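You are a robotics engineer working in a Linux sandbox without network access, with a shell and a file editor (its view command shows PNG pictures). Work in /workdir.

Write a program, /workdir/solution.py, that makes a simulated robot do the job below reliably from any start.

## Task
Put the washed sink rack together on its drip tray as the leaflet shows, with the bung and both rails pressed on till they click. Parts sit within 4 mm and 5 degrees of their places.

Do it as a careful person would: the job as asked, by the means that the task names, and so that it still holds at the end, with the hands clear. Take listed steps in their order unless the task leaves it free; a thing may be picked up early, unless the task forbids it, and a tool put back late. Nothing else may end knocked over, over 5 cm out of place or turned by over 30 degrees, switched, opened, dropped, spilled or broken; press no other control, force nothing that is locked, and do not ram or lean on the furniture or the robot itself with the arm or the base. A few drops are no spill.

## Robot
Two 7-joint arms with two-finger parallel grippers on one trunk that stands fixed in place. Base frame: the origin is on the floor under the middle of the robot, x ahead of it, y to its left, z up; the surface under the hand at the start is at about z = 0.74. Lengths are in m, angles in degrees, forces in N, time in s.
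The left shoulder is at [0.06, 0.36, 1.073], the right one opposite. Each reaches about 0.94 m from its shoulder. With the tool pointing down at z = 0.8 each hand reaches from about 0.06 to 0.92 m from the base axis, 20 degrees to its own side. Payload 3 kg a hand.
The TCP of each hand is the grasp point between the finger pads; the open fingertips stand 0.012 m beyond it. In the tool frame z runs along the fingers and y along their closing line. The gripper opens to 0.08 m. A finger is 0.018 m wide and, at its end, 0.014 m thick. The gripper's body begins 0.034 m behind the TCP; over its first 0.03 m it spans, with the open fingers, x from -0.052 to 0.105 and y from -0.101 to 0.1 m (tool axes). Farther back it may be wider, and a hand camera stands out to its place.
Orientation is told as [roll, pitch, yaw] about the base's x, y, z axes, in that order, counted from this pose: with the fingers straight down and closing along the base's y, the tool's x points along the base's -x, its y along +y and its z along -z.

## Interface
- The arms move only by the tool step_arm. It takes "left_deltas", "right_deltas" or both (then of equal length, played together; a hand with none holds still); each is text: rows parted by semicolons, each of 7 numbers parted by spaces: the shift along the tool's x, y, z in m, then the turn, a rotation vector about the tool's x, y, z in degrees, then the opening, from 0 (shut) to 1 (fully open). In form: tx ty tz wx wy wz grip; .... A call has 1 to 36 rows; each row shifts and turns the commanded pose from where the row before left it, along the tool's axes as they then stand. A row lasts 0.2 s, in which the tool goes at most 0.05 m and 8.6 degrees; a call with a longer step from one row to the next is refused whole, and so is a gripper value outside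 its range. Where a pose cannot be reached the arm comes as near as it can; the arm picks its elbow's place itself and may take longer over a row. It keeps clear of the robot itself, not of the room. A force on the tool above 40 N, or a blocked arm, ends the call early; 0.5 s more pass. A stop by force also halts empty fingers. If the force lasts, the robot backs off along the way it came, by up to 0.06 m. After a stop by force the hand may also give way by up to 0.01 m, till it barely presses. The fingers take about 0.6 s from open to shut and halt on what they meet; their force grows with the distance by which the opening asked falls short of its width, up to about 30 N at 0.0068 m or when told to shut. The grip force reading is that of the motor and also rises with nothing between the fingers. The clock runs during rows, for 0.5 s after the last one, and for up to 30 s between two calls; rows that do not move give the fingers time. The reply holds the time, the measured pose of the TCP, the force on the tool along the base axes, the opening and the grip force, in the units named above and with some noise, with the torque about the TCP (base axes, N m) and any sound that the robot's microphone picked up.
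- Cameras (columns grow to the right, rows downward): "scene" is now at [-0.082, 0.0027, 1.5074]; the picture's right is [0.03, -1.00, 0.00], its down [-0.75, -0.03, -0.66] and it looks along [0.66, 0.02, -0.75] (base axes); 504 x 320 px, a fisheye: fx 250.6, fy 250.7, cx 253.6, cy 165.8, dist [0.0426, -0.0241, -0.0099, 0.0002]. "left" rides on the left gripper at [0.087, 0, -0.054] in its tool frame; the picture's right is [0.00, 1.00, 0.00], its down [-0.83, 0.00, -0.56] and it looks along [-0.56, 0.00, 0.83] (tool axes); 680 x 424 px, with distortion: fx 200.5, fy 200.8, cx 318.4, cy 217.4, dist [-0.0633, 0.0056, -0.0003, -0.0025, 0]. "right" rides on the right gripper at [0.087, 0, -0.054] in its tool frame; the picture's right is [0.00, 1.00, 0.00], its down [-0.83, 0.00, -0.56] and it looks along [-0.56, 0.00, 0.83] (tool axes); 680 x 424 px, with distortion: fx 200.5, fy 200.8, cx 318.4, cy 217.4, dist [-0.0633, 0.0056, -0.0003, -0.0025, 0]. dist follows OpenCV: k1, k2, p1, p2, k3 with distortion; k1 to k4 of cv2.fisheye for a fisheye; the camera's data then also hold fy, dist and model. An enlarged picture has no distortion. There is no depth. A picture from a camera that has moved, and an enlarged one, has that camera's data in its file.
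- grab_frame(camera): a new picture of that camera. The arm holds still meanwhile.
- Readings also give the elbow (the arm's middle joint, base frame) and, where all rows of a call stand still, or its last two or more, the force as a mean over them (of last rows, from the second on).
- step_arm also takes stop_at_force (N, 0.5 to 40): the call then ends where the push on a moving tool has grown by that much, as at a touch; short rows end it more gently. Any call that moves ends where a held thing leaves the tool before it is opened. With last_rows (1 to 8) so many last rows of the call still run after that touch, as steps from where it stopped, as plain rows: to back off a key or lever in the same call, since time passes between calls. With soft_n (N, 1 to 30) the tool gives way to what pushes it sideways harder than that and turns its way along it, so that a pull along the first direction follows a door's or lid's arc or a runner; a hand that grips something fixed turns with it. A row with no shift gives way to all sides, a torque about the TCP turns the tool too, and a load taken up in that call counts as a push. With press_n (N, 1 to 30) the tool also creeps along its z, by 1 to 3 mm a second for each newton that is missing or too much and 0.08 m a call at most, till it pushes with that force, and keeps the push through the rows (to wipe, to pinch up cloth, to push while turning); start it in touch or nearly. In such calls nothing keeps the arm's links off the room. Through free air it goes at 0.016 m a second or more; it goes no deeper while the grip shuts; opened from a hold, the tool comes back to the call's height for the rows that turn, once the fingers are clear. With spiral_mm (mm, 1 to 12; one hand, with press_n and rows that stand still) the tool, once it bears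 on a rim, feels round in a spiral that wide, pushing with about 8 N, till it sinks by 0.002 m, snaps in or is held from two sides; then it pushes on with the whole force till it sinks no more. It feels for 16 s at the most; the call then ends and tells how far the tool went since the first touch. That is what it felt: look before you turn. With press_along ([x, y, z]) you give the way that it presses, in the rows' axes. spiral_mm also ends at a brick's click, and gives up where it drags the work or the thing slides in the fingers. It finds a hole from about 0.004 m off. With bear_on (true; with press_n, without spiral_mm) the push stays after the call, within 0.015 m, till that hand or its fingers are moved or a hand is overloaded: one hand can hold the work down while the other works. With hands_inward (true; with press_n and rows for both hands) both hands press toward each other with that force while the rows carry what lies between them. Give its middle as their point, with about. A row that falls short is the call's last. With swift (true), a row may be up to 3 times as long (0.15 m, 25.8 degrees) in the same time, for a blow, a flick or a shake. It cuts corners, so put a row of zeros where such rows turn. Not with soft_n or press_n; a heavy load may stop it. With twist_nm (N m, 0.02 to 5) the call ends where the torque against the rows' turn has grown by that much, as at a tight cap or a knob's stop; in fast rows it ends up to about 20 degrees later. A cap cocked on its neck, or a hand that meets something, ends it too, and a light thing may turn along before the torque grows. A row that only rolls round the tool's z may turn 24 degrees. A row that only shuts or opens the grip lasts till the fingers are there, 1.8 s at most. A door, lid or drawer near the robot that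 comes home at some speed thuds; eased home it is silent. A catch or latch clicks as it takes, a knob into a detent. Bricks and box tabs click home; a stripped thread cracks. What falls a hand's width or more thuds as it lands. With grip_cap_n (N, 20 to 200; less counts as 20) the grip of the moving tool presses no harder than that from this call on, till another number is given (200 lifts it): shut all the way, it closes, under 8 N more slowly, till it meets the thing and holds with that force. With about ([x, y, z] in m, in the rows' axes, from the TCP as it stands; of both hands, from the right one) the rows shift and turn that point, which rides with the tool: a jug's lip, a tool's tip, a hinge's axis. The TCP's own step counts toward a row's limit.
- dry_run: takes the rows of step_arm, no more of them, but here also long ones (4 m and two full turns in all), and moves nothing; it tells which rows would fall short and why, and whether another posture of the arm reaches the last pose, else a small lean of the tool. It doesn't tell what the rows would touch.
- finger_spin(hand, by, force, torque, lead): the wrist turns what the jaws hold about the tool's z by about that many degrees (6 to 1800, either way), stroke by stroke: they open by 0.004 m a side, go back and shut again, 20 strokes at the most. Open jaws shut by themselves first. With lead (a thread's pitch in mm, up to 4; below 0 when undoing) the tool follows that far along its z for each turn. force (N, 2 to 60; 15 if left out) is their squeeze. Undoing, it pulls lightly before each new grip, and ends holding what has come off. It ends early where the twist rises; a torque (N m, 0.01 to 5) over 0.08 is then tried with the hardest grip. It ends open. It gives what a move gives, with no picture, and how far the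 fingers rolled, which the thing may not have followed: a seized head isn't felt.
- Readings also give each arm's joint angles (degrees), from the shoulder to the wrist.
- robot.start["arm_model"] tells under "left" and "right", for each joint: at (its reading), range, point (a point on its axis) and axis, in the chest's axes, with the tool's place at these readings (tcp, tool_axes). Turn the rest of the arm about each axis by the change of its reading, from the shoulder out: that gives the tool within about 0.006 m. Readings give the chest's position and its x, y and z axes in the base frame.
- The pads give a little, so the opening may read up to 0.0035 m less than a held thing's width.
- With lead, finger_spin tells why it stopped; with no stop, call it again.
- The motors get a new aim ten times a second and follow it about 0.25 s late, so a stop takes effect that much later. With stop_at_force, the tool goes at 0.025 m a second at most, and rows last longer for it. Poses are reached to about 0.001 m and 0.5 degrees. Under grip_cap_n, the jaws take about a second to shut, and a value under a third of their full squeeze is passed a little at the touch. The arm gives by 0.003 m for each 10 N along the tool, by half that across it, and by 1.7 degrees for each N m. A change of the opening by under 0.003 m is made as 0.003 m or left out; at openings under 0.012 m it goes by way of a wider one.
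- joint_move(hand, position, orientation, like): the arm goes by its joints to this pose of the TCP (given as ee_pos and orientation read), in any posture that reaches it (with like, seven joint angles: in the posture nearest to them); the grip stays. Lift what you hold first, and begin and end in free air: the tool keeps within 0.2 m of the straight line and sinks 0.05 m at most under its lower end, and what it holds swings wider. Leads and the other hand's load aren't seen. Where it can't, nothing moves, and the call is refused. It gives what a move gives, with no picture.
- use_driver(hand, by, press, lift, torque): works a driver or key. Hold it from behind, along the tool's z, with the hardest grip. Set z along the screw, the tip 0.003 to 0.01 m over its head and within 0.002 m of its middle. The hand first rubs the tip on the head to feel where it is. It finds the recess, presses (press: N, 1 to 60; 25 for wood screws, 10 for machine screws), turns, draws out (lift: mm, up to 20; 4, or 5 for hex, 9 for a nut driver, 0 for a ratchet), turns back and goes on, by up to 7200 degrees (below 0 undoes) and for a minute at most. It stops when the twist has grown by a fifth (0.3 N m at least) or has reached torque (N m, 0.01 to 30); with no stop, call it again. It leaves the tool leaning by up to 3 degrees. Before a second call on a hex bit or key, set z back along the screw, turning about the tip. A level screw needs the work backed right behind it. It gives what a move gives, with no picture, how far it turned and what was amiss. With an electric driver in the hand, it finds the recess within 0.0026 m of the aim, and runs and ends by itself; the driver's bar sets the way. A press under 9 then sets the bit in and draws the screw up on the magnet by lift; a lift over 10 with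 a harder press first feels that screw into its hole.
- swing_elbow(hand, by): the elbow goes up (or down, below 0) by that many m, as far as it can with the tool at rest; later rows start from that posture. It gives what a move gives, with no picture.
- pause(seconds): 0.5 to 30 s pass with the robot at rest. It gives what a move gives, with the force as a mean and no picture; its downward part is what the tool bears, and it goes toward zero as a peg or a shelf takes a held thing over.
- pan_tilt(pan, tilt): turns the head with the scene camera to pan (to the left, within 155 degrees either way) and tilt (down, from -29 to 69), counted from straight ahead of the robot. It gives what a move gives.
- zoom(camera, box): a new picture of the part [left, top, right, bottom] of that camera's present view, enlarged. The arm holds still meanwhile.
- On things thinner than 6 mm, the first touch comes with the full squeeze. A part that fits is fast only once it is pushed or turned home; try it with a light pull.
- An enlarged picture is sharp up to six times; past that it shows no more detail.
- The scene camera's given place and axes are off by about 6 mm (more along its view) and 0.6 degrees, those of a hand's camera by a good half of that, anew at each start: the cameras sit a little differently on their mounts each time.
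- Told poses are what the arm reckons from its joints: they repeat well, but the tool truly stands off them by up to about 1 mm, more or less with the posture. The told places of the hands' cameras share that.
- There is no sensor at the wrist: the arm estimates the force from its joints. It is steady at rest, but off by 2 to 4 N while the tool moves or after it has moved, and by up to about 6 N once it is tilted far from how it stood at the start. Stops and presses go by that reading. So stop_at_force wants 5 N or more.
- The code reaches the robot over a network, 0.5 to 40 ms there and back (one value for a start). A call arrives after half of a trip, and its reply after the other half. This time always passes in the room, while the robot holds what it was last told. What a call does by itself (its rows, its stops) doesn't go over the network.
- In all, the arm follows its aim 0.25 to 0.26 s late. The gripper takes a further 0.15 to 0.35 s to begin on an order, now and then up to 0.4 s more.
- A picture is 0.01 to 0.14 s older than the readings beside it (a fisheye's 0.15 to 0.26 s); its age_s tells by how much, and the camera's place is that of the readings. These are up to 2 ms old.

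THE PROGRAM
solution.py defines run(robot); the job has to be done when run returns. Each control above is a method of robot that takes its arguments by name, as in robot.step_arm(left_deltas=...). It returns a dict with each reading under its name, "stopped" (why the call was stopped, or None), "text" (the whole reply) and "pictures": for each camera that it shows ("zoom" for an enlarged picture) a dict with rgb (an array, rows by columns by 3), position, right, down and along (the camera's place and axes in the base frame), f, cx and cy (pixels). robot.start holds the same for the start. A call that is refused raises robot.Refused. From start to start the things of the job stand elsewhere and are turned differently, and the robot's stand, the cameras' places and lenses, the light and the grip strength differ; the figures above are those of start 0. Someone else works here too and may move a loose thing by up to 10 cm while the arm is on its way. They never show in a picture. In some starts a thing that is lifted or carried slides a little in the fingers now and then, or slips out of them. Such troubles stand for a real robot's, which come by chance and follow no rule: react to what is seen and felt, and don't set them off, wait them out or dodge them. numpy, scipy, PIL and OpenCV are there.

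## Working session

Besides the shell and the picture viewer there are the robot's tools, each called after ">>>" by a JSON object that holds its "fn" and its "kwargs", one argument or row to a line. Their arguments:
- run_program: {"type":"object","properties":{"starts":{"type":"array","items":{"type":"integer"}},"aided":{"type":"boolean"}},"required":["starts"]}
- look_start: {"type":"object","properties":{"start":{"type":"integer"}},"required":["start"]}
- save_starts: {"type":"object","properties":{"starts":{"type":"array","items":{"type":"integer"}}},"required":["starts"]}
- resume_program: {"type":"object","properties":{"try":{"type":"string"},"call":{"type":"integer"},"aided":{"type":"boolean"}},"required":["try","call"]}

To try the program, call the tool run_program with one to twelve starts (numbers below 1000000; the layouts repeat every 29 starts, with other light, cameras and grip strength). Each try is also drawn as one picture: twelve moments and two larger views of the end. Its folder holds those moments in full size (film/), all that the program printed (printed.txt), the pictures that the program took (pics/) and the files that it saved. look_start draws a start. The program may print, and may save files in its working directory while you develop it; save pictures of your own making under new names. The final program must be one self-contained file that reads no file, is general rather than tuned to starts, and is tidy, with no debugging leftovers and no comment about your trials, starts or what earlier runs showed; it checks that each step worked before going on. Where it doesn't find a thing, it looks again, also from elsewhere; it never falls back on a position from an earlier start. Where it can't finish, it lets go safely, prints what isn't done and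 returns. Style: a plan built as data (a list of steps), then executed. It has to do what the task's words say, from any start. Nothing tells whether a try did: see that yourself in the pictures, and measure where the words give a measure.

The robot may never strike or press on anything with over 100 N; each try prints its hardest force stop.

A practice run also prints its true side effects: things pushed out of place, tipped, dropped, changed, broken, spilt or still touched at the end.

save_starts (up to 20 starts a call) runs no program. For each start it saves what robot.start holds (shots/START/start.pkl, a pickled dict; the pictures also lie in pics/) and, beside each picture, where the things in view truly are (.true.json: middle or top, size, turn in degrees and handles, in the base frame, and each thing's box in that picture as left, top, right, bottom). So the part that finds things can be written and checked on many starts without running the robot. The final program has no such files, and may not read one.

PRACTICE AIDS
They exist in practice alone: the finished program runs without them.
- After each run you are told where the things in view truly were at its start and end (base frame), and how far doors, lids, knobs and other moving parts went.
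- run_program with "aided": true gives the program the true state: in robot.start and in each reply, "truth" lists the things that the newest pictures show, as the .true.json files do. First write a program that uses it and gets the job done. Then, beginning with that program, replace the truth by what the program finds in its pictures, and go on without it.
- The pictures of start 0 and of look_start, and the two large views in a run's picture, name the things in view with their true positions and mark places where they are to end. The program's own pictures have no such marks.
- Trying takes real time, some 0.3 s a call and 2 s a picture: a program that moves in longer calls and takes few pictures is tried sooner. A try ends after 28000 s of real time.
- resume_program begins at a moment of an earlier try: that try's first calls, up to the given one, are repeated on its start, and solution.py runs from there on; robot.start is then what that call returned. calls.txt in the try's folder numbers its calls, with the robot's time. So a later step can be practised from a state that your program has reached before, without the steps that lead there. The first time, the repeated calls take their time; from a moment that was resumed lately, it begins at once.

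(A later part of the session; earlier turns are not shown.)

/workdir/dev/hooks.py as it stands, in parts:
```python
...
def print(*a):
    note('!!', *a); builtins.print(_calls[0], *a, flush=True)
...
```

View /tmp/s.png

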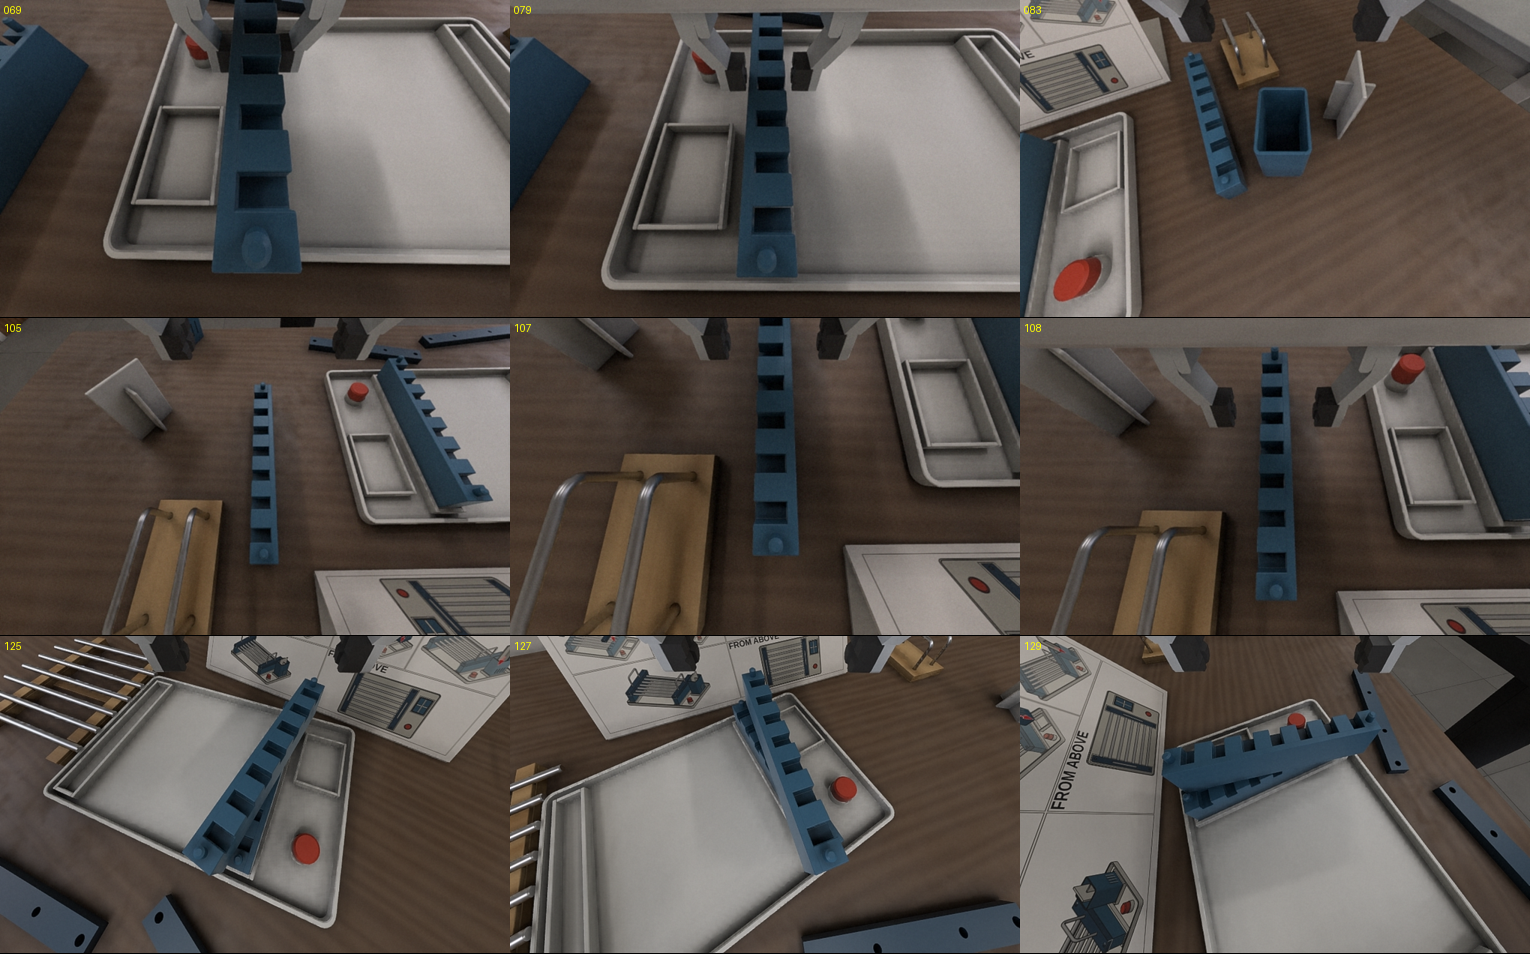

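```bash
cd /workdir && cat src/d_arms.py src/e_planning.py
```

```text
# ----------------------------------------------------------------------------- arms

class Trouble(Exception):
    """Something went wrong that another try may mend."""


def tool_pose(place, yaw, lean=NONE):
    """Fingers down and turned by `yaw`, then leant by a rotation vector."""
    return twist([*place, *lean]) @ spin(Z, yaw) @ DOWN


def camera_pose(shot):
    pose = np.eye(4)
    pose[:3] = np.array([shot["right"], shot["down"], shot["along"], np.multiply(shot["position"], 1000)]).T
    return twist(untwist(pose))


class Arm:
    """One arm, with its gripper and camera."""

    def __init__(self, robot, side):
        self.robot, self.side, self.sign = robot, side, 1 if side == "left" else -1
        self.shoulder = np.array([60, 360 * self.sign, 1073])
        self.read(robot.start)
        self.aim, self.grip, self.easy_joints = self.pose, 80.0, self.joints
        self.lens = robot.start["pictures"][side]
        self.mount = self.told_mount = inv(self.pose) @ camera_pose(self.lens)
        self.zoom, self.table_colour, self.clicks = 1.0, None, 0

    def read(self, reply):
        reading = {key.partition("_")[2]: value for key, value in reply.items() if key.startswith(self.side)}
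        self.pose = shift(*np.multiply(reading["ee_pos"], 1000))
        self.pose[:3, :3] = Rotation.from_euler("xyz", reading["orientation"], degrees=True).as_matrix()
        self.pose = self.pose @ DOWN
        self.opening = reading["opening"] * 1000
        self.force = np.array(reading.get("mean force", reading["force"]))
        self.joints = reading["joint angles"]

    def posture(self, pose):
        """The pose's place, yaw and lean; the yaw is counted as the wrist can reach it."""
        lean = unit(np.cross(-Z, pose[:3, 2])) * np.degrees(np.arccos(np.clip(-pose[2, 2], -1, 1)))
        yaw = heading(twist([0, 0, 0, *-lean]) @ pose @ DOWN)
        middle = self.easy_yaw(pose)
        return np.r_[pose[:3, 3], middle + (yaw - middle + 180) % 360 - 180, lean]

    def easy_yaw(self, pose):
        way = pose[:3, 3] - self.shoulder
        return np.degrees(np.arctan2(way[1], way[0])) - 45 * self.sign

    def reach_to_spare(self, pose):
        """How much farther the arm could stretch, or the wrist turn or bend outward."""
        way = pose[:3, 3] - 207 * pose[:3, 2] - self.shoulder
        along, outward = way @ pose[:3, 2], unit(way[:2]) @ pose[:2, 2]
        stretch = np.hypot(along, norm(way - along * pose[:3, 2]) - 88)
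        return min(717 - stretch, 150 - abs(self.posture(pose)[3] - self.easy_yaw(pose)), 300 * (0.8 - outward))

    def line(self, start, end, pace=30.0):
        """Poses from `start` to `end`, at most `pace` apart, that begin and end gently."""
        a, b = self.posture(start), self.posture(end)
        count = max(norm((b - a)[:3]) / pace, norm((b - a)[3:]) / min(7.0, pace / 2), 1e-3)
        steps = np.ones(int(np.ceil(count)))
        if len(steps) > 1:
            steps = np.r_[0.3, steps, 0.3]
        postures = a + np.outer(np.cumsum(steps) / steps.sum(), b - a)
        return [tool_pose(row[:3], row[3], row[4:]) for row in postures]

    def follow(self, poses, **options):
        """Steps through the poses; gives the last reply."""
        for first in range(0, len(poses), 36):
            chain = [self.aim, *poses[first:first + 36]]
            steps = [untwist(inv(a) @ b) for a, b in zip(chain, chain[1:])]
            rows = [(*step[:3] / 1000, *step[3:], self.grip / 80) for step in steps]
            deltas = ";".join(" ".join(f"{value:.6f}" for value in row) for row in rows)
            reply = self.robot.step_arm(**{self.side + "_deltas": deltas}, **options)
            self.read(reply)
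            self.aim = chain[-1]
            with open("track.txt", "a") as o: o.write(f"{_calls[0]} {self.side} {(self.aim - chain[0])[:3, 3]} {(self.pose - self.aim)[:3, 3]} {untwist(self.pose @ inv(self.aim))[3:]} {self.opening:.1f} {self.force} {options} {bool(reply['stopped'])}\n")  #dev
            self.clicks += bool(re.search(r"heard:.*(snap|click)", reply["text"]))
            if reply["stopped"]:
                self.aim = self.pose
                row = re.search(r"stopped in row (\d+).*on the row's line", reply["text"])
                if row:
                    start, step = chain[int(row[1]) - 1], steps[int(row[1]) - 1]
                    share = untwist(inv(start) @ self.pose)[:3] @ step[:3] / max(step[:3] @ step[:3], 1e-6)
                    self.aim = start @ twist(step * min(share, 1))
                break
        return reply

    @property
    def miss(self):
        """How far the tool is from its aim; a turn counts by what it does to a part's end."""
        six = untwist(inv(self.pose) @ self.aim)
        return max(norm(six[:3]), 1.6 * norm(six[3:]))

    def go(self, *targets, pace=30.0):
        """Moves through free air, by way of all the targets."""
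        poses = [self.aim]
        for target in targets:
            poses += self.line(poses[-1], target, pace)
        self.glide(poses[1:])
        self.trim(2.0)

    def glide(self, poses):
        reply = self.follow(poses + poses[-1:] * 2)
        if reply["stopped"]:
            raise Trouble(f"the {self.side} arm was stopped: {reply['stopped']}")

    def trim(self, within):
        """Makes up for what the arm falls short of its aim, unless something is in the way."""
        for _ in range(2):
            if self.miss > within and norm(self.force) < 8:
                target, self.aim = self.aim, self.pose
                self.glide(self.line(self.aim, target))
        if self.miss > 2.5:
            self.aim = self.pose
            raise Trouble(f"the {self.side} arm does not get where it should")

    @property
    def wound_up(self):
        """The shoulder's first and third joints can turn against each other toward their ends."""
        return min(abs(self.joints[0]), abs(self.joints[2])) > 80

    def unwind(self):
        """Takes an easy posture for the tool's pose; there has to be free air all round."""
        orientation = Rotation.from_matrix((self.aim @ DOWN)[:3, :3]).as_euler("xyz", degrees=True)
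        self.read(self.robot.joint_move(hand=self.side, position=(self.aim[:3, 3] / 1000).tolist(),
                                        orientation=orientation.tolist(), like=self.easy_joints))
        note("UNWOUND", self.side, self.joints, untwist(inv(self.pose) @ self.aim))  #dev
        self.aim = self.pose

    def feel(self, target, force, pace):
        """Moves toward the target until something pushes back with this force; tells whether it did."""
        return bool(self.follow(self.line(self.aim, target, pace), stop_at_force=force)["stopped"])

    def feel_round(self):
        """Presses down lightly and feels round in a spiral until the load sinks."""
        self.follow([self.aim] * 2, press_n=10, spiral_mm=5, press_along=[float(value) for value in -self.aim[2, :3]])
        self.aim = self.pose

    def wipe(self, move):
        """Bears lightly on what lies ahead of the fingertips and drags it along by a level move."""
        self.feel(self.aim @ shift(z=20), 7, 1.5)
        self.follow([shift(z=-5) @ self.aim] * 3)
        self.feel(move @ self.aim, 20, 3)

        self.grip = float(np.clip(opening, 0, 80))
        self.follow([self.aim] * 3)

    def look(self, points=None):
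        """An enlarged picture that shows these points, or else a wide one."""
        box = [95, 20, 545, 300]
        if points is not None:
            local = moved(inv(self.pose @ self.mount), points)
            flat = np.clip(local[:, :2] / np.maximum(local[:, 2:], 5), -1.3, 1.3)
            square = (flat ** 2).sum(1, keepdims=True)
            flat *= 1 + self.lens["dist"][0] * square + self.lens["dist"][1] * square ** 2
            pixels = np.clip(flat * self.lens["f"] + (self.lens["cx"], self.lens["cy"]), 0, (680, 424))
            half = np.clip(((np.ptp(pixels, axis=0) + 20) / (680, 424)).max(), 1 / 6, 0.75) * np.array([340, 212])
            # If not all the points fit in, those behind the fingers are left out.
            middle = np.minimum((pixels.min(0) + pixels.max(0)) / 2, (680, pixels[:, 1].min() - 10 + half[1]))
            middle = np.clip(middle, half, (680, 424) - half)
            box = [int(value) for value in (*middle - half, *middle + half)]
        shot = self.robot.zoom(camera=self.side, box=box)["pictures"]["zoom"]
        return Picture(shot, self)

    def view(self, target, distance, yaw, lean=0.0):
        """The tool's pose, leaning forward by `lean`, that has `target` amid a wide picture."""
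        pose = spin(Z, yaw) @ spin(Y, -lean) @ DOWN
        middle = self.mount[:3, 3] + distance * unit(Z - 0.33 * X)
        return shift(*np.subtract(target, moved(pose, middle))) @ pose

    def over(self, spot, yaw):
        """The tool's pose, within reach, for a wide picture of the table round `spot`."""
        pose = self.view((*spot[:2], TABLE), 270, yaw)
        inward = shift(*10 * unit((self.shoulder - spot) * (1, 1, 0)))
        for _ in range(25):
            if self.reach_to_spare(pose) < 10:
                pose = inward @ pose
        return pose

# ------------------------------------------------------------------------- planning

@dataclass(eq=False)
class Grip:
    """The tool's pose on a part: as it comes, and as it stands once the pads have lined the part up."""
    coming: np.ndarray
    holding: np.ndarray
    width: float
    play: float
    cost: float

    @property
    def opening(self):
        return self.width + 2 * self.play


def grips_round(spot, width, play, cost, yaws=(0, 180), pitches=(0,), rolls=(0,), depths=(0,), sides=(np.eye(4),),
                round_bar=False):
    """Grips from these sides of a part, with `spot` between the pads, `depth` nearer to the fingertips than the TCP."""
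    for side, yaw, pitch, roll, depth in itertools.product(sides, yaws, pitches, rolls, depths):
        before, after = shift(*spot) @ side @ spin(Z, yaw), spin(Y, pitch) @ DOWN @ shift(z=-depth)
        coming, holding = (before @ spin(X, angle) @ after for angle in (roll, roll * round_bar))
        effort = abs(pitch) / 15 + abs(roll) / (30 if round_bar else 4) + (depth - depths[0]) / 8
        yield Grip(coming, holding, width, play, cost + effort)


def grips_on(kind):
    pitches = (0, 8, -8, 16, -16, 24, -24, 32, -32)
    if kind == "bung":
        yield from grips_round((0, 0, 18), 26, 4, 0, range(0, 360, 10), pitches[:5], (0, 6, -6), (4.5, 7))
    if kind == "end":
        for x in np.arange(-65, 66, 13):
            yield from grips_round((x, 0, 42), 24, 3, (x / 30) ** 2, pitches=pitches, rolls=(0, 4, -4),
                                   depths=(-6, 0, 3, 6))
    if kind == "rod":
        for x, yaw in itertools.product((30, 40, 60, 80), (0, 180)):
            yield from grips_round((x if yaw else -x, 0, 0), 10, 3.5, (x - 30) / 10, (yaw,), pitches[:3],
                                   range(-32, 33, 4), (0, 4, 6, 8), round_bar=True)
    if kind == "rail":
        for x, play in itertools.product(np.arange(-40, 41, 10), (4, 2.5)):
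            yield from grips_round((x, 0, 7), 24, play, (x / 25) ** 2 + 4 - play, pitches=pitches[:5],
                                   rolls=(0, 4, -4, 8, -8), depths=(7, 9, 11))
    if kind == "hoop":
        for x in (0, 10, -10, 20, -20):
            yield from grips_round((x, 0, 65), 6, 5, (x / 15) ** 2, pitches=pitches, depths=(-4, 0, 3, 6))
    if kind == "holder":
        for x in (0, 10, -10, 20, -20):
            yield from grips_round((x, 0, 83), 50, 5, (x / 15) ** 2, pitches=pitches, depths=(-6, 0, 4, 8))
        for x in (33.5, -33.5):
            yield from grips_round((x, 0, 83), 3, 6, 0.5, (90, 270), pitches, depths=(-3, 0, 4))
    if kind == "divider":
        for x in (0, 10, -10, 20, -20):
            yield from grips_round((x, 0, 100), 3, 6, (x / 15) ** 2, pitches=pitches, depths=(0, 3))


def side_grips_on(kind):
    """Grips for a part that has tipped over; they leave room for the other hand to take it in the usual way."""
    pitches, long_sides, short_sides = (0, 15, -15, 30, -30), *([spin(axis, 90), spin(axis, -90)] for axis in (X, Y))
    if kind == "bung":
        all_round = [spin(Z, turn) @ spin(Y, 90) for turn in range(0, 360, 15)]
        yield from grips_round((0, 0, -1), 17.7, 4, 0, pitches=pitches[:3], depths=(3, 6), sides=all_round)
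        yield from grips_round((0, 0, 14), 26, 3, 0.5, pitches=pitches, depths=(3, 6), sides=all_round)
        yield from grips_round((0, 0, 4), 17.7, 4, 0, range(0, 360, 15), pitches[:3], depths=(7.5, 9), sides=[DOWN])
    if kind in ("end", "rail"):
        # Held near its tip, the heavy end would swing down in the fingers.
        height, tips = (END_HEIGHT, ()) if kind == "end" else (RAIL_HEIGHT, (80, -80))
        for x in (52, -52, 65, -65, 39, -39, *tips):
            yield from grips_round((x, 0, height / 2), height, 3, (x / 70) ** 4, pitches=pitches, rolls=(0, 6, -6),
                                   depths=(3, 9, 15), sides=long_sides)
    if kind == "rail":
        for x in (26, -26, 39, -39, 52, -52, 65, -65):
            yield from grips_round((x, 0, 7), 24, 4, (x / 70) ** 4, pitches=pitches, depths=(7, 9), sides=[DOWN])
    if kind == "hoop":
        for x, z in itertools.product((39, -39), (10, 25, 40)):
            yield from grips_round((x, 0, z), 6, 3, 0, (90, 270), pitches[:3], depths=(5, 8, 9), sides=long_sides)
    if kind == "holder":
        for way, z in itertools.product((0, 1), (25, 45)):
            yield from grips_round((0, 14 - 28 * way, z), 70, 4, 0, (90, 270), pitches, sides=[long_sides[1 - way]])
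            yield from grips_round((22 - 44 * way, 0, z), 50, 5, 0, pitches=pitches, sides=[short_sides[way]])
    if kind == "divider":
        for way, z in itertools.product((0, 1), (20, 45)):
            yield from grips_round((0, 17 - 34 * way, z), 3, 6, 0, (90, 270), pitches, (0, 9, -9, 18, -18), (4,),
                                   [long_sides[1 - way]])
            yield from grips_round((26 - 52 * way, 0, z), 3, 5, 0, pitches=pitches, sides=[short_sides[way]])


GRIPS, SIDE_GRIPS = ({kind: sorted(grips(kind), key=lambda grip: grip.cost) for kind in SHAPES}
                     for grips in (grips_on, side_grips_on))

# Where a part goes from hand to hand.
MEETING_POINT = (650, 0, 980)

# How far ahead of the robot a hand gets at a part from all sides.
EASY_REACH = 680


def room_round(boxes, pose, things):
    """The least gap between each box at `pose` and the table or any of the things."""
    middles, halves = (boxes[:, :3] + boxes[:, 3:]) / 2, (boxes[:, 3:] - boxes[:, :3]) / 2
    gaps = moved(pose, middles)[:, 2] - halves @ np.abs(pose[2, :3]) - TABLE
    low, high, back = boxes[:, :3].min(0) - 20, boxes[:, 3:].max(0) + 20, inv(pose)
    for thing in things:
        corners = moved(back @ thing.pose, thing.shape.corners)
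        if (corners.min(0) < high).all() and (corners.max(0) > low).all():
            points = moved(back @ thing.pose, thing.shape.cloud)
            points = points[((points > low) & (points < high)).all(1)]
            if len(points):
                gaps = np.minimum(gaps, box_gaps(points, boxes).min(0))
    return np.minimum(gaps, 20)


def hand_room(tool, opening, things, part):
    """The room that the hand has to spare; only its fingers may come near `part`."""
    body = room_round(HAND_BODY, tool, [*things, part]) - (2, 3, 10, 4, 4, 4)
    return min(body.min(), room_round(finger_boxes(opening), tool, things).min())


def stance_cost(arm, tool, opening, things, part, limit):
    """What speaks against the hand standing there: too far a reach, too little room. Infinite from `limit` on."""
    if tool[2, 2] > 0.05:
        return np.inf
    cost = 0
    for rise in (0, 30):
        reach = arm.reach_to_spare(shift(z=rise) @ tool)
        cost = max(cost, 2 * np.exp(-reach / 8) if reach > 0 else np.inf)
        if cost >= limit:
            return np.inf
    for_reach = cost
    for back in (0, 20):
        room = hand_room(tool @ shift(z=-back), opening, things, part)
        cost = max(cost, for_reach + 8 * np.exp(-room / 1.5) if room > -1 else np.inf)
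        if cost >= limit:
            return np.inf
    return cost


def taking_cost(arm, part, things, grip, limit):
    return stance_cost(arm, part.pose @ grip.coming, grip.opening, things, part, limit)


def meeting(giver, first, taker, second):
    """The part's pose in the air at which it best goes from the first grip to the second, and the reach to spare."""
    across = Rotation.align_vectors([giver.sign * Y], [(second.coming - first.holding)[:3, 2]])[0]
    level, offers = twist([0, 0, 0, *across.as_rotvec(degrees=True)]), [(-np.inf, None)]
    for yaw, turn in itertools.product((0, 25, -25), range(0, 360, 15)):
        pose = shift(*MEETING_POINT) @ spin(Z, yaw) @ spin(Y, turn) @ level
        tools = {giver: pose @ first.holding, taker: pose @ second.coming}
        if all(tool[2, 2] < 0.05 and tool[0, 2] > -0.1 for tool in tools.values()):
            offers.append((min(arm.reach_to_spare(tool) for arm, tool in tools.items()) - abs(yaw), pose))
    return max(offers, key=lambda offer: offer[0])[::-1]


def meeting_cost(giver, first, taker, second, limit):
    """What speaks against a part going from the first grip to the second in the air."""
    giving, taking = (np.r_[HAND_BODY, finger_boxes(opening)] for opening in (first.width + 4, second.opening))
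    between = inv(first.holding) @ second.coming
    gaps = np.maximum(box_pair_gaps(giving, taking, between), box_pair_gaps(taking, giving, inv(between)).T)
    gaps[len(HAND_BODY):, len(HAND_BODY):] += 6
    cost = 8 * np.exp((8 - gaps.min()) / 4)
    return cost + 4 * np.exp(-meeting(giver, first, taker, second)[1] / 20) if cost < min(limit, 8) else np.inf


def way_out(part, things):
    """The short level move that leaves a part the most room, and rather brings it into easy reach."""
    taken, outline = np.concatenate([thing.cloud for thing in things]), part.cloud[:, :2]
    taken = KDTree(taken[taken[:, 2] > part.cloud[:, 2].min() + 2, :2])

    def gain(way):
        room = sum(min(taken.query(outline + share * way[:2])[0].min(), 40) for share in (0.3, 0.6, 1))
        return room - (part.middle[0] + way[0] - EASY_REACH) ** 2 / 400

    return max((length * spin(Z, turn)[:3, 0] for turn in range(0, 360, 30) for length in (25, 50)), key=gain)


def best_grip(arm, kind, seats, things, limit, taking):
    """The cheapest way under `limit` to take a part, at the cost that `taking` tells, to a seat: cost, grip, seat."""
    best, tried = (limit, None, None), {}

    def best_seat(grip):
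        """Grips that hold the part alike are judged once."""
        key = grip.holding.tobytes()
        if key not in tried:
            tried[key] = best[0] - grip.cost, None
            for seat in sorted(seats, key=lambda seat: (seat @ grip.holding)[2, 2]):
                tool = seat @ grip.holding
                cost = np.degrees(np.arccos(np.clip(-tool[2, 2], -1, 1))) / 40
                if cost < tried[key][0]:
                    cost += stance_cost(arm, tool, grip.width + 3, things, Thing(kind, seat), tried[key][0] - cost)
                    tried[key] = min(tried[key], (cost, seat), key=lambda entry: entry[0])
        return tried[key]

    for grip in GRIPS[kind]:
        allowed = best[0] - grip.cost - tried.get(grip.holding.tobytes(), (0,))[0]
        if allowed > 0.02:
            cost = taking(grip, allowed)
            if cost < allowed:
                setting, seat = best_seat(grip)
                if seat is not None and grip.cost + cost + setting < best[0]:
                    best = grip.cost + cost + setting, grip, seat
    return best
```

```bash
cd /workdir && cat src/f_scene.py; cat dev/build.py
```

```text
# ---------------------------------------------------------------------------- scene

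WORKTOP = ((490, 990), (-560, 720))
BEHIND_WORKTOP = ((880, 1150), (-300, 500))
TALLEST = TABLE + 125

# A part may slide down this far in the fingers.
SAG = 15

# Target, distance, yaw and lean of each arm's looks over the table.
SURVEY = {
    "right": [((730, 70, TABLE), 290, 25, 10), ((760, 20, TABLE), 270, 85, 12), ((760, -290, TABLE), 300, 75, 0),
              ((740, -240, TABLE), 330, 0, 0), ((760, -220, TABLE), 300, -60, 0), ((700, 50, TABLE), 300, -35, 6)],
    "left": [((760, 130, TABLE), 290, -25, 8), ((700, 140, TABLE), 300, 45, 6), ((760, 450, TABLE), 330, 0, 0),
             ((770, 230, TABLE), 280, -85, 5)]}

# What is to be found on the table, the most striking things first.
STOCK = ("leaflet", "holder", "end", "end", "divider", "bung", "block", "rail", "rail", "rest")

# How each kind rests on the table, and the turns about the vertical at which to look for it.
STANCES = {"rod": shift(z=ROD_RADIUS), "hoop": shift(z=3) @ spin(X, 90), "leaflet": spin(Y, 25)}
TURNS = {"tray": range(0, 360, 2), "leaflet": range(-32, 33, 4), "holder": range(0, 180, 8),
         "end": range(0, 360, 4), "divider": range(0, 180, 8), "rail": range(0, 180, 4), "bung": [0],
         "block": range(0, 180, 6), "rest": range(0, 180, 3), "rod": range(0, 180, 2), "hoop": range(0, 360, 6)}

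# The parts that a support carries at first, and where.
CARRIED = {"block": ("hoop", [shift(0, way * BLOCK_PITCH / 2, 4) for way in (1, -1)]),
           "rest": ("rod", [shift(i * REST_PITCH, 0, 19) @ spin(Z, 90) for i in range(-3, 4)])}


def search(kind, pictures, known, area=WORKTOP):
    """A thing of this kind that is not yet known, or None."""
    spread, count, rounds, least = 3 * FLAT, 4, 4, 0.38
    if kind == "tray":
        spread, count, rounds, least = np.array([4, 4, 5, 0.4, 0.4, 2]), 5, 1, 0.5
    if kind == "leaflet":
        spread, area = np.array([4, 6, 0, 0, 2, 2]), BEHIND_WORKTOP
    stance, ruled_out = shift(z=TABLE) @ STANCES.get(kind, np.eye(4)), list(known)
    for _ in range(rounds):
        offers, poses = [], likely_poses(kind, pictures, area, stance, TURNS[kind], count, ruled_out)
        for pose in poses + [pose @ flip for pose in poses for flip in SHAPES[kind].flips if flip[2, 2] > 0]:
            found = fit([Thing(kind, pose)], pictures, spread, known)
            thing = Thing(kind, found.move @ pose)
            offers.append((found.support + colour_share(thing, pictures, known) / 2, found, thing))
        if not offers:
            break
        score, found, thing = max(offers, key=lambda offer: offer[0])
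        note("search", kind, thing.pose[:3, 3], round(heading(thing.pose)), round(score, 2), round(found.support, 2), found.count)  #dev
        if found.support > least and score > 0.75 and found.count > 60:
            return thing
        ruled_out.append(thing)
    return None


def search_near(lost, pictures, known):
    """Where a thing that was pushed has got to, or None."""
    kind, area, offers = lost.kind, [(value - 160, value + 160) for value in lost.middle[:2]], []
    stance = shift(z=TABLE) @ STANCES.get(kind, np.eye(4))
    for pose in [lost.pose, *likely_poses(kind, pictures, area, stance, TURNS[kind], 3, known)]:
        thing = Thing(kind, pose)
        found = fit([thing], pictures, 3 * FLAT, known, shift(*thing.middle))
        thing.pose = found.move @ pose
        share = colour_share(thing, pictures, known)
        note("  offer", kind, untwist(thing.pose), found.support, share, found.count)  #dev
        if found.support > 0.42 and share > 0.5 and found.count > 60:
            offers.append((found.support + share / 2, thing))
    return right_way_round(max(offers, key=lambda offer: offer[0])[1], pictures, known) if offers else None


def search_fallen(guess, pictures, scatters, known):
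    """The best match for a part that came to rest at or round the guessed pose, whichever way up, and its score."""
    kind, shape = guess.kind, guess.shape
    poses, scores = fallen_poses(guess, pictures, scatters, known)
    fits = [fit([Thing(kind, pose)], pictures, np.array([1, 1, 0.5, 0.5, 0.5, 1]), known,
                shift(*moved(pose, shape.middle))) for pose in poses]
    # Highlights draw more edges on steel than the model has, so its scores run higher and its fits tell little.
    if shape.colour == "steel":
        scores -= 0.3 if kind == "rod" else 0.15
    else:
        most = max(1, *(found.count for found in fits))
        scores += [(found.support - 0.3) * found.count / most / 2 - 0.2 for found in fits]
    pose = fits[scores.argmax()].move @ poses[scores.argmax()]
    note("  fallen", kind, moved(pose, shape.middle), pose[2, :3], np.round(100 * scores), fits[scores.argmax()].support)  #dev
    if kind == "rod":
        pose = pose @ spin(X, np.degrees(np.arctan2(-pose[2, 1], pose[2, 2])))
    if kind == "rail" and (pose[2, 2] < 0) != (guess.pose[2, 2] < -0.5):
        pose = pose @ spin(X, 180, shape.middle)
    return right_way_round(Thing(kind, pose), pictures, known), scores.max()


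def parking(arm):
    return tool_pose((480, 470 * arm.sign, 1020), 0)


def without_rods(group):
    """The outlines of shiny rods are too faint to locate a group by."""
    return [thing for thing in group if thing.kind != "rod"]


@dataclass
class Load:
    """A part in a hand.

    `hold` is its pose in the tool's frame. It goes from `origin` to `goal`, or after a mishap to `refuge`.
    """
    arm: Arm
    part: Thing
    grip: Grip
    hold: np.ndarray
    first_hold: np.ndarray
    origin: np.ndarray
    goal: np.ndarray
    refuge: np.ndarray

    @property
    def pose(self):
        return self.arm.pose @ self.hold

    @property
    def firm(self):
        return max(self.grip.width - 3.5, 1.2) < self.arm.opening < self.grip.width + 2.5

    def tool_for(self, pose):
        return pose @ inv(self.hold)

    def slide(self, depth):
        """The shift, in the tool's frame, of a part that slides this far down between the pads."""
        return shift(*depth * unit(-self.arm.pose[2, :3] * (1, 0, 1)))

    def sag(self, depth):
        """The move to where the part is if it has slid this far since it was gripped."""
        return self.arm.pose @ self.slide(depth) @ self.first_hold @ inv(self.pose)

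    def height_over(self, pose):
        return (self.pose - pose)[2, 3]

    def landing(self):
        """Where the part most likely comes down if it slips out here."""
        near = [pose for pose in (self.origin, self.goal) if norm((pose - self.pose)[:2, 3]) < 25]
        return near[0] if near else shift(z=-self.height_over(self.origin)) @ self.pose


class Workplace:
    """The arms, what they know of the table, and how they get about over it."""

    def __init__(self, robot):
        self.arms = {side: Arm(robot, side) for side in ("right", "left")}
        self.things, self.placed = [], {}
        self.dropped, self.confirmed = set(), []
        self.active = self.load = None

    def loose(self, *kinds):
        return [thing for thing in self.things if thing.kind in kinds and thing not in self.placed.values()]

    def without(self, *left_out):
        return [thing for thing in self.things if thing not in left_out]

    def with_riders(self, thing):
        """The thing and all that moves with it."""
        if thing.kind == "tray":
            return list(self.placed.values())
        kind, slots = CARRIED.get(thing.kind, (None, []))
        return [thing] + [part for part in self.loose(kind)
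                          if any(norm((thing.pose @ slot - part.pose)[:3, 3]) < 12 for slot in slots)]

    def support_of(self, part):
        return next((thing for thing in self.loose(*CARRIED) if part in self.with_riders(thing)), None)

    def room_at(self, tool, opening):
        """The room round the hand and its load, even if that sags."""
        if not self.load:
            return room_round(np.r_[HAND_BODY, finger_boxes(opening)], tool, self.things).min()
        others, load = self.without(self.load.part), self.load
        return min(room_round(np.r_[HAND_BODY, finger_boxes(load.grip.width)], tool, others).min(),
                   *(room_round(load.part.shape.boxes, shift(z=-sag) @ tool @ load.hold, others).min()
                     for sag in (0, SAG)))

    def travel(self, arm, target):
        """Up, across and down: an empty hand over everything, a load no higher than needed."""
        lowest = max(arm.aim[2, 3], target[2, 3])
        if not self.load and norm((target - arm.aim)[:2, 3]) > 40:
            lowest = max(lowest, TALLEST + 15)
        for top in lowest + np.arange(0, 250, 8):
            start, end = (shift(z=top - pose[2, 3]) @ pose for pose in (arm.aim, target))
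            if all(self.room_at(tool, arm.grip) > 6 for tool in [start, *arm.line(start, end, 14)]):
                break
        arm.go(start, end, target, pace=25 if self.load else 40)

    def park(self, arm):
        self.travel(arm, parking(arm))

    def other(self, arm):
        return self.arms["left" if arm.side == "right" else "right"]

    def use(self, arm):
        """Gets the other arm out of the way, and both out of awkward postures."""
        if self.active is not arm:
            self.park(self.other(arm))
            self.active = arm
        for each in self.arms.values():
            if each.wound_up:
                self.park(each)
                each.unwind()

    def look_from(self, arm, pose, points=None):
        self.use(arm)
        arm.grip = 80.0
        self.travel(arm, pose)
        return arm.look(points)

    def look_all_over(self, arm, nearer=0):
        return [self.look_from(arm, shift(-nearer, nearer * arm.sign / 2) @ arm.view(*view))
                for view in SURVEY[arm.side]]

    def meet_tray(self, arm):
        """Looks over the table until the tray is found and has served to true the arm's camera."""
        for nearer in (0, 40, 80):
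            pictures = self.look_all_over(arm, nearer)
            arm.table_colour = table_colour(pictures)
            for picture in pictures:
                arm.mount, arm.zoom = arm.told_mount, 1.0
                tray = search("tray", [picture], [])
                if tray:
                    tray.pose = shift(z=TABLE - tray.pose[2, 3]) @ upright_at(tray.pose)
                    if any(calibrate(arm, tray, pictures) < 1.5 for _ in range(4)):
                        note("calibrated", arm.side, tray.pose[:3, 3], heading(tray.pose), untwist(inv(arm.told_mount) @ arm.mount), arm.zoom)  #dev
                        return tray, pictures
        raise Trouble("the tray is not to be seen")

    def survey(self):
        pictures = []
        for arm in self.arms.values():
            tray, seen = self.meet_tray(arm)
            pictures += seen
        self.things, self.placed = [tray], {"tray": tray}
        missed = [kind for kind in STOCK if not self.add(search(kind, pictures, self.things))]
        for kind in missed:
            self.add(self.find(kind, self.things))

    def add(self, thing):
        """Takes note of a thing that was found, and of the parts that it carries."""
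        if thing:
            kind, slots = CARRIED.get(thing.kind, (None, []))
            self.things += [thing] + [Thing(kind, thing.pose @ slot) for slot in slots]
        return thing

    def find(self, kind, known):
        """Looks all over for a thing, from new places; gives it or None."""
        for nearer, arm in itertools.product((30, 70), self.arms.values()):
            thing = search(kind, self.look_all_over(arm, nearer), known)
            if thing and thing.shape.colour == "steel":
                thing = self.pin_down(thing, known)
            if thing:
                return thing
        return None

    def look_round(self, spot, turns, reach=None):
        """Pictures of the spot from several sides: wide ones, or enlarged to show this far round it."""
        arm = self.arms["left" if spot[1] > 60 else "right"]
        shown = spot + reach * np.array([X, -X, Y, -Y]) if reach else None
        return [self.look_from(arm, arm.over(spot, arm.easy_yaw(shift(*spot)) + turn * arm.sign), shown)
                for turn in turns]

    def find_pushed(self, lost, known):
        pictures = self.look_round(lost.middle, (45, -40))
        thing = search_near(lost, pictures, known)
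        return thing or search_near(lost, pictures + self.look_round(lost.middle, (95, 5)), known)

    def look_closely(self, thing):
        return self.look_round(thing.middle, (-50, 20, 90), thing.shape.radius + 25)

    def pin_down(self, rough, known):
        """A part that was roughly seen, well located in enlarged pictures; None if they don't bear it out."""
        pictures = self.look_closely(rough)
        thing, score = search_fallen(rough, pictures, (3, 5, 8, 12), known)
        # It may have sunk into holes or onto pegs.
        tries = [(shift(z=-depth), np.full(6, 1.5 if depth else 0.2)) for depth in (0, 8, 12)]
        self.move([thing], best_fit([thing], pictures, tries, known, shift(*thing.middle), margin=0.15).move)
        note("  pinned", thing.middle, thing.pose[2, :3])  #dev
        show(pictures[-1], known + [thing])  #dev
        return thing if score > 0.42 else None

    def find_fallen(self, lost, known):
        """Looks for a part that may lie any way up; a hoop may also have dropped back into its holes."""
        if lost.kind == "hoop":
            found = fit([lost], self.look_closely(lost), 0.7 * FREE, known, shift(*lost.middle))
            note("  back", found.support, found.count)  #dev
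            if found.support > 0.61 and found.count > 150:
                return Thing(lost.kind, found.move @ lost.pose)
        pictures, ruled_out = self.look_round(lost.middle, (95, 45, -40)), []
        self.follow_rack(pictures, self.placed["tray"].middle, play=2)
        for _ in range(3):
            rough, _ = search_fallen(lost, pictures, np.geomspace(25, 110, 14), known + ruled_out)
            show(pictures[-1], known + [rough])  #dev
            thing = self.pin_down(rough, known)
            if thing:
                return thing
            ruled_out.append(rough)
        return None

    def find_again(self, lost):
        """Looks for a thing that is not where it was thought to be: round that place, then all over."""
        note("LOST", lost.kind, lost.pose[:3, 3])  #dev
        group = self.with_riders(lost)
        known = self.without(*group)
        thing = None if lost in self.dropped else self.find_pushed(lost, known)
        if not thing and GRIPS[lost.kind]:
            thing = self.find_fallen(lost, known)
        thing = thing or self.find(lost.kind, known)
        if not thing:
            self.things.remove(lost)
            return
        if norm(thing.middle - lost.middle) < 5:
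            self.confirmed.append(lost)
        self.move(group, thing.pose @ inv(lost.pose))

    @staticmethod
    def move(group, move):
        for thing in group:
            thing.pose = move @ thing.pose

    def nothing_moved(self, picture):
        """Checks the things in a wide picture, and finds again those that are gone."""
        gone = []
        for thing in [self.placed["tray"], *self.loose(*STOCK[1:])]:
            shown = picture.inside(picture.pixels(thing.corners)).mean()
            if shown >= 0.25 and thing not in self.confirmed:
                group = self.with_riders(thing)
                found = fit(without_rods(group), [picture], np.array([2, 2, 0.4, 0, 0, 0.8]), self.things)
                note("  sees", thing.kind, shown, untwist(inv(thing.pose) @ found.move @ thing.pose)[[0, 1, 5]], found.support, found.count, colour_share(thing, [picture], self.things))  #dev
                if found.count > 50 and found.support < 0.34:
                    gone.append(thing)
                elif found.count > 150 and found.support > 0.5 and shown == 1:
                    self.move(group, shift(z=-found.move[2, 3]) @ found.move)
        show(picture, self.things)  #dev
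        for thing in gone:
            self.find_again(thing)
        return not gone

    def follow_rack(self, pictures, spot, play=1.0):
        """The tray lies loose, so the rack may have slid a little."""
        rack = list(self.placed.values())
        self.move(rack, shift(z=TABLE - rack[0].pose[2, 3]))
        found = best_fit(without_rods(rack), pictures, near_and_far(play, play, 0.4, 0, 0, play / 4), self.things,
                         shift(*spot), margin=0.01)
        note("rack", moved(found.move, spot) - spot, heading(found.move), (found.move @ rack[0].pose)[:2, 3], found.support, found.count)  #dev
        if found.support > 0.45 and found.count > 60:
            self.move(rack, found.move)
import sys,glob,base64,zlib,re
# usage: build.py final | build.py LAST [state.pkl] [extra.py]
def source(dev):
    out=[]
    for l in ''.join(open(f).read() for f in sorted(glob.glob('/workdir/src/*.py'))).split('\n'):
        if l.endswith('#dev') and not dev or l.endswith('#final') and dev: continue
        out.append(re.sub(r'  #(dev|final)$','',l))
    return '\n'.join(out)
if __name__=='__main__':
    a=sys.argv[1:]; parts=[source(a[0]!='final')]
    if a[0]!='final':
        st=[x for x in a if x.endswith('.pkl')]
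        parts+=[open('/workdir/dev/hooks.py').read(),'LAST = %d\nSTATE = %r\n'%(int(a[0]),base64.b64encode(zlib.compress(open(st[0],'rb').read())).decode() if st else '')]
        parts+=[open(x).read() for x in a if x.endswith('.py')]
    open('/workdir/solution.py','w').write(''.join(parts))
```

```bash
cd /workdir && cat > solution.py <<'E'
def run(robot):
    print(robot.start["text"][:1500])
    for cam in ("scene", "right", "left"):
        r = robot.grab_frame(camera=cam)
        for t in r.get("truth", []):
            if t["name"] in ("rack end", "drain bung"):
                print(cam, t)
E
cat dev/hooks.py
```

```text
# ======================= development hooks =======================
import pickle, base64, time, zlib, builtins, traceback
np.set_printoptions(precision=1, suppress=True, linewidth=200)
_calls = [0]; _shown = [0]
def note(*a):
    with open('notes.txt', 'a') as o: builtins.print(_calls[0], *[round(float(x), 2) if isinstance(x, (float, np.floating)) else x for x in a], file=o)
def print(*a):
    note('!!', *a); builtins.print(_calls[0], *a, flush=True)
def show(pic, things, tag=''):
    im = np.clip(pic.rgb, 0, 255).astype(np.uint8)[:, :, ::-1].copy()
    for t in things:
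        P, _, _ = model_edges(t, pic, things)
        for u, v in pic.pixels(P): cv2.circle(im, (int(u * 8), int(v * 8)), 5, (0, 255, 0), -1, cv2.LINE_AA, 3)
    cv2.imwrite('o_%03d%s.jpg' % (_calls[0], tag), cv2.rotate(im, cv2.ROTATE_180))
    pickle.dump([(t.kind, t.pose) for t in things], open('t_%03d%s.pkl' % (_calls[0], tag), 'wb'))
_look = Arm.look
def _spy_look(a, *x, **k):
    pic = _look(a, *x, **k)
    pickle.dump(dict(pose=a.pose, opening=a.opening, mount=a.mount, told_mount=a.told_mount, zoom=a.zoom, table_colour=a.table_colour, side=a.side), open('p_%03d.pkl' % _calls[0], 'wb'))
    return pic
Arm.look = _spy_look
class _Spy:
    def __init__(s, r): s._r = r; s.start = r.start; s.Refused = r.Refused
    def __getattr__(s, n):
        f = getattr(s._r, n)
        def g(**k):
            _calls[0] += 1
            r = f(**k)
            with open('replies.txt', 'a') as o: o.write('%d %s %s\n   %s\n' % (_calls[0], n, {a: (b if len(str(b)) < 60 else '%d rows' % len(str(b).split(';'))) for a, b in k.items()}, r['text'].replace('\n', ' ')))
            for h in re.findall('heard:.*', r['text']): note('  ', h)
            if r.get('stopped') and 'stop_at_force' not in k: note('STOPPED', r['stopped'][:200])
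            return r
        return g
def _dump(job, i):
    st = dict(i=i, calls=_calls[0], things=[(t.kind, t.pose) for t in job.things], placed={n: job.things.index(t) for n, t in job.placed.items()},
              active=job.active and job.active.side, arms={s: {k: v for k, v in vars(a).items() if k not in ('robot', 'lens')} for s, a in job.arms.items()},
              lens={s: {k: v for k, v in a.lens.items() if k != 'rgb'} for s, a in job.arms.items()},
              dropped=[job.things.index(t) for t in job.dropped if t in job.things], begun=job.things.index(job.begun) if job.begun in job.things else None)
    pickle.dump(st, open('state_%02d_call%d.pkl' % (i, _calls[0]), 'wb'))
def _load(robot, st):
    job = Job.__new__(Job); job.robot = robot; job.arms = {}; job.load = None
    for s, d in st['arms'].items():
        a = Arm.__new__(Arm); vars(a).update(d); a.robot = robot; a.easy_joints = d.get('easy_joints', [0, -10, 0, 130, 0, 60, 0]); a.joints = d.get('joints', a.easy_joints); a.lens = st['lens'][s]; job.arms[s] = a
    job.things = [Thing(k, p) for k, p in st['things']]; job.placed = {n: job.things[i] for n, i in st['placed'].items()}
    job.active = job.arms.get(st['active']); job.confirmed = []; job.dropped = {job.things[i] for i in st.get('dropped', [])}; job.begun = None if st.get('begun') is None else job.things[st['begun']]; _calls[0] = st['calls']
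    return job
def run(robot):
    robot = _Spy(robot); t0 = time.time()
    try:
        if STATE:
            st = pickle.loads(zlib.decompress(base64.b64decode(STATE))); job = _load(robot, st); first = st['i']
        else:
            job = Job(robot); job.survey(); first = 0
        for i in range(first, LAST):
            _dump(job, i); note('==', PLAN[i].name); job.do(PLAN[i])
        _dump(job, LAST)
        if LAST == len(PLAN): job.withdraw()
    except Exception:
        print(traceback.format_exc()[-700:])
    print('real', round(time.time() - t0), 'placed', len(job.placed) - 1)
```

>>> {"fn": "resume_program", "kwargs": {
  "try": "071_start7017",
  "call": 94,
  "aided": true
}}

```text
start 7017: the program ran to its end; ended at 205 s after 3 calls; force stops 1, the hardest at 52 N; side effects: sr end1 is still touched; picture: runs/072_start7017/film.png
truly, at the start (base frame, m): rack end middle [0.808, -0.122, 0.77], turned -99.0 degrees; rack end middle [0.819, -0.183, 0.77], turned 89.0 degrees; rack rod middle [0.679, 0.415, 0.759], turned -171.0 degrees; rack rod middle [0.71, 0.42, 0.759], turned -171.0 degrees; rack rod middle [0.742, 0.425, 0.759], turned -171.0 degrees; rack rod middle [0.773, 0.429, 0.759], turned -171.0 degrees; rack rod middle [0.805, 0.434, 0.759], turned -171.0 degrees; rack rod middle [0.837, 0.439, 0.759], turned -171.0 degrees; rack rod middle [0.868, 0.444, 0.759], turned -171.0 degrees; plate hoop middle [0.917, -0.246, 0.778], turned -91.0 degrees; plate hoop middle [0.916, -0.286, 0.778], turned -91.0 degrees; chopstick holder middle [0.748, -0.252, 0.785], turned -116.0 degrees; cross divider middle [0.753, -0.342, 0.792], turned -123.0 degrees; drain bung middle [0.623, -0.138, 0.752], turned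 -85.0 degrees; clamp rail middle [0.565, 0.237, 0.747], turned 9.0 degrees; clamp rail middle [0.6, 0.01, 0.747], turned -14.0 degrees
truly, at the end (base frame, m): rack end middle [0.783, 0.073, 0.775], turned -81.0 degrees; rack end middle [0.777, 0.082, 0.824], turned 87.0 degrees; rack rod middle [0.675, 0.434, 0.759], turned -172.0 degrees; rack rod middle [0.707, 0.439, 0.759], turned -172.0 degrees; rack rod middle [0.739, 0.444, 0.759], turned -172.0 degrees; rack rod middle [0.77, 0.449, 0.759], turned -172.0 degrees; rack rod middle [0.802, 0.454, 0.759], turned -172.0 degrees; rack rod middle [0.834, 0.456, 0.759], turned -171.0 degrees; rack rod middle [0.868, 0.444, 0.759], turned -171.0 degrees; plate hoop middle [0.917, -0.246, 0.778], turned -91.0 degrees; plate hoop middle [0.916, -0.286, 0.778], turned -91.0 degrees; chopstick holder middle [0.559, -0.339, 0.785], turned -116.0 degrees; cross divider middle [0.753, -0.342, 0.792], turned -123.0 degrees; drain bung middle [0.732, 0.004, 0.759], turned -25.0 degrees; clamp rail middle [0.565, 0.237, 0.747], turned 9.0 degrees; clamp rail middle [0.6, 0.01, 0.747], turned -14.0 degrees
t: 205.1
left_ee_pos: [0.4803, 0.4702, 1.0198]
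left_orientation: [0.0, 0.0, 0.0]
left_force: [-0.1, 1.4, -1.3]
left_moment: [-0.04, -0.04, 0.15]
left_opening: 0.08
left_grip_force: 0.0
left_joint angles: [-8.6, -15.8, -6.0, 144.0, -2.1, 51.9, -13.2]
left_elbow: [0.0507, 0.3669, 1.399]
right_ee_pos: [0.7664, 0.084, 0.848]
right_orientation: [-0.6, 17.6, 179.2]
right_force: [0.1, -2.5, 3.5]
right_moment: [-0.2, 0.11, 0.02]
right_opening: 0.0245
right_grip_force: 29.0
right_joint angles: [25.9, 65.2, 14.3, 53.7, -28.7, 49.4, -132.5]
right_elbow: [0.339, -0.2021, 1.1331]
right joints allow a turn about the tool's z of: [270.0, -80.0]
chest position: [0.0001, 0.0, 1.0729]
chest axes: [[1.0, 0.0, -0.0001], [0.0, 1.0, 0.0], [0.0001, 0.0, 1.0]]
head pan, tilt: [-3.4, 46.2]
stops so far: 1, the hardest at 52 N
stopped in row 23 (right hand): the force on the tool passed its limit at 52 N (the readings are from after the stop); the commanded pose is now the measured one
scene {'name': 'rack end', 'centre': [0.783, 0.073, 0.775], 'size': [0.024, 0.196, 0.06], 'yaw': -81.0, 'tilt': 7, 'foot_top_z': [0.744, 0.806]}
scene {'name': 'rack end', 'centre': [0.777, 0.082, 0.824], 'size': [0.024, 0.196, 0.06], 'yaw': 87.0, 'tilt': 7, 'foot_top_z': [0.79, 0.858]}
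scene {'name': 'drain bung', 'centre': [0.732, 0.004, 0.759], 'size': [0.026, 0.026, 0.025], 'yaw': -25.0, 'tilt': 0, 'foot_top_z': [0.747, 0.772]}
right {'name': 'rack end', 'centre': [0.783, 0.073, 0.775], 'size': [0.024, 0.196, 0.06], 'yaw': -81.0, 'tilt': 7, 'foot_top_z': [0.744, 0.806]}
right {'name': 'rack end', 'centre': [0.777, 0.082, 0.824], 'size': [0.024, 0.196, 0.06], 'yaw': 87.0, 'tilt': 7, 'foot_top_z': [0.79, 0.858]}
right {'name': 'drain bung', 'centre': [0.732, 0.004, 0.759], 'size': [0.026, 0.026, 0.025], 'yaw': -25.0, 'tilt': 0, 'foot_top_z': [0.747, 0.772]}
left {'name': 'rack end', 'centre': [0.783, 0.073, 0.775], 'size': [0.024, 0.196, 0.06], 'yaw': -81.0, 'tilt': 7, 'foot_top_z': [0.744, 0.806]}
left {'name': 'rack end', 'centre': [0.777, 0.082, 0.824], 'size': [0.024, 0.196, 0.06], 'yaw': 87.0, 'tilt': 7, 'foot_top_z': [0.79, 0.858]}
left {'name': 'drain bung', 'centre': [0.732, 0.004, 0.759], 'size': [0.026, 0.026, 0.025], 'yaw': -25.0, 'tilt': 0, 'foot_top_z': [0.747, 0.772]}
```

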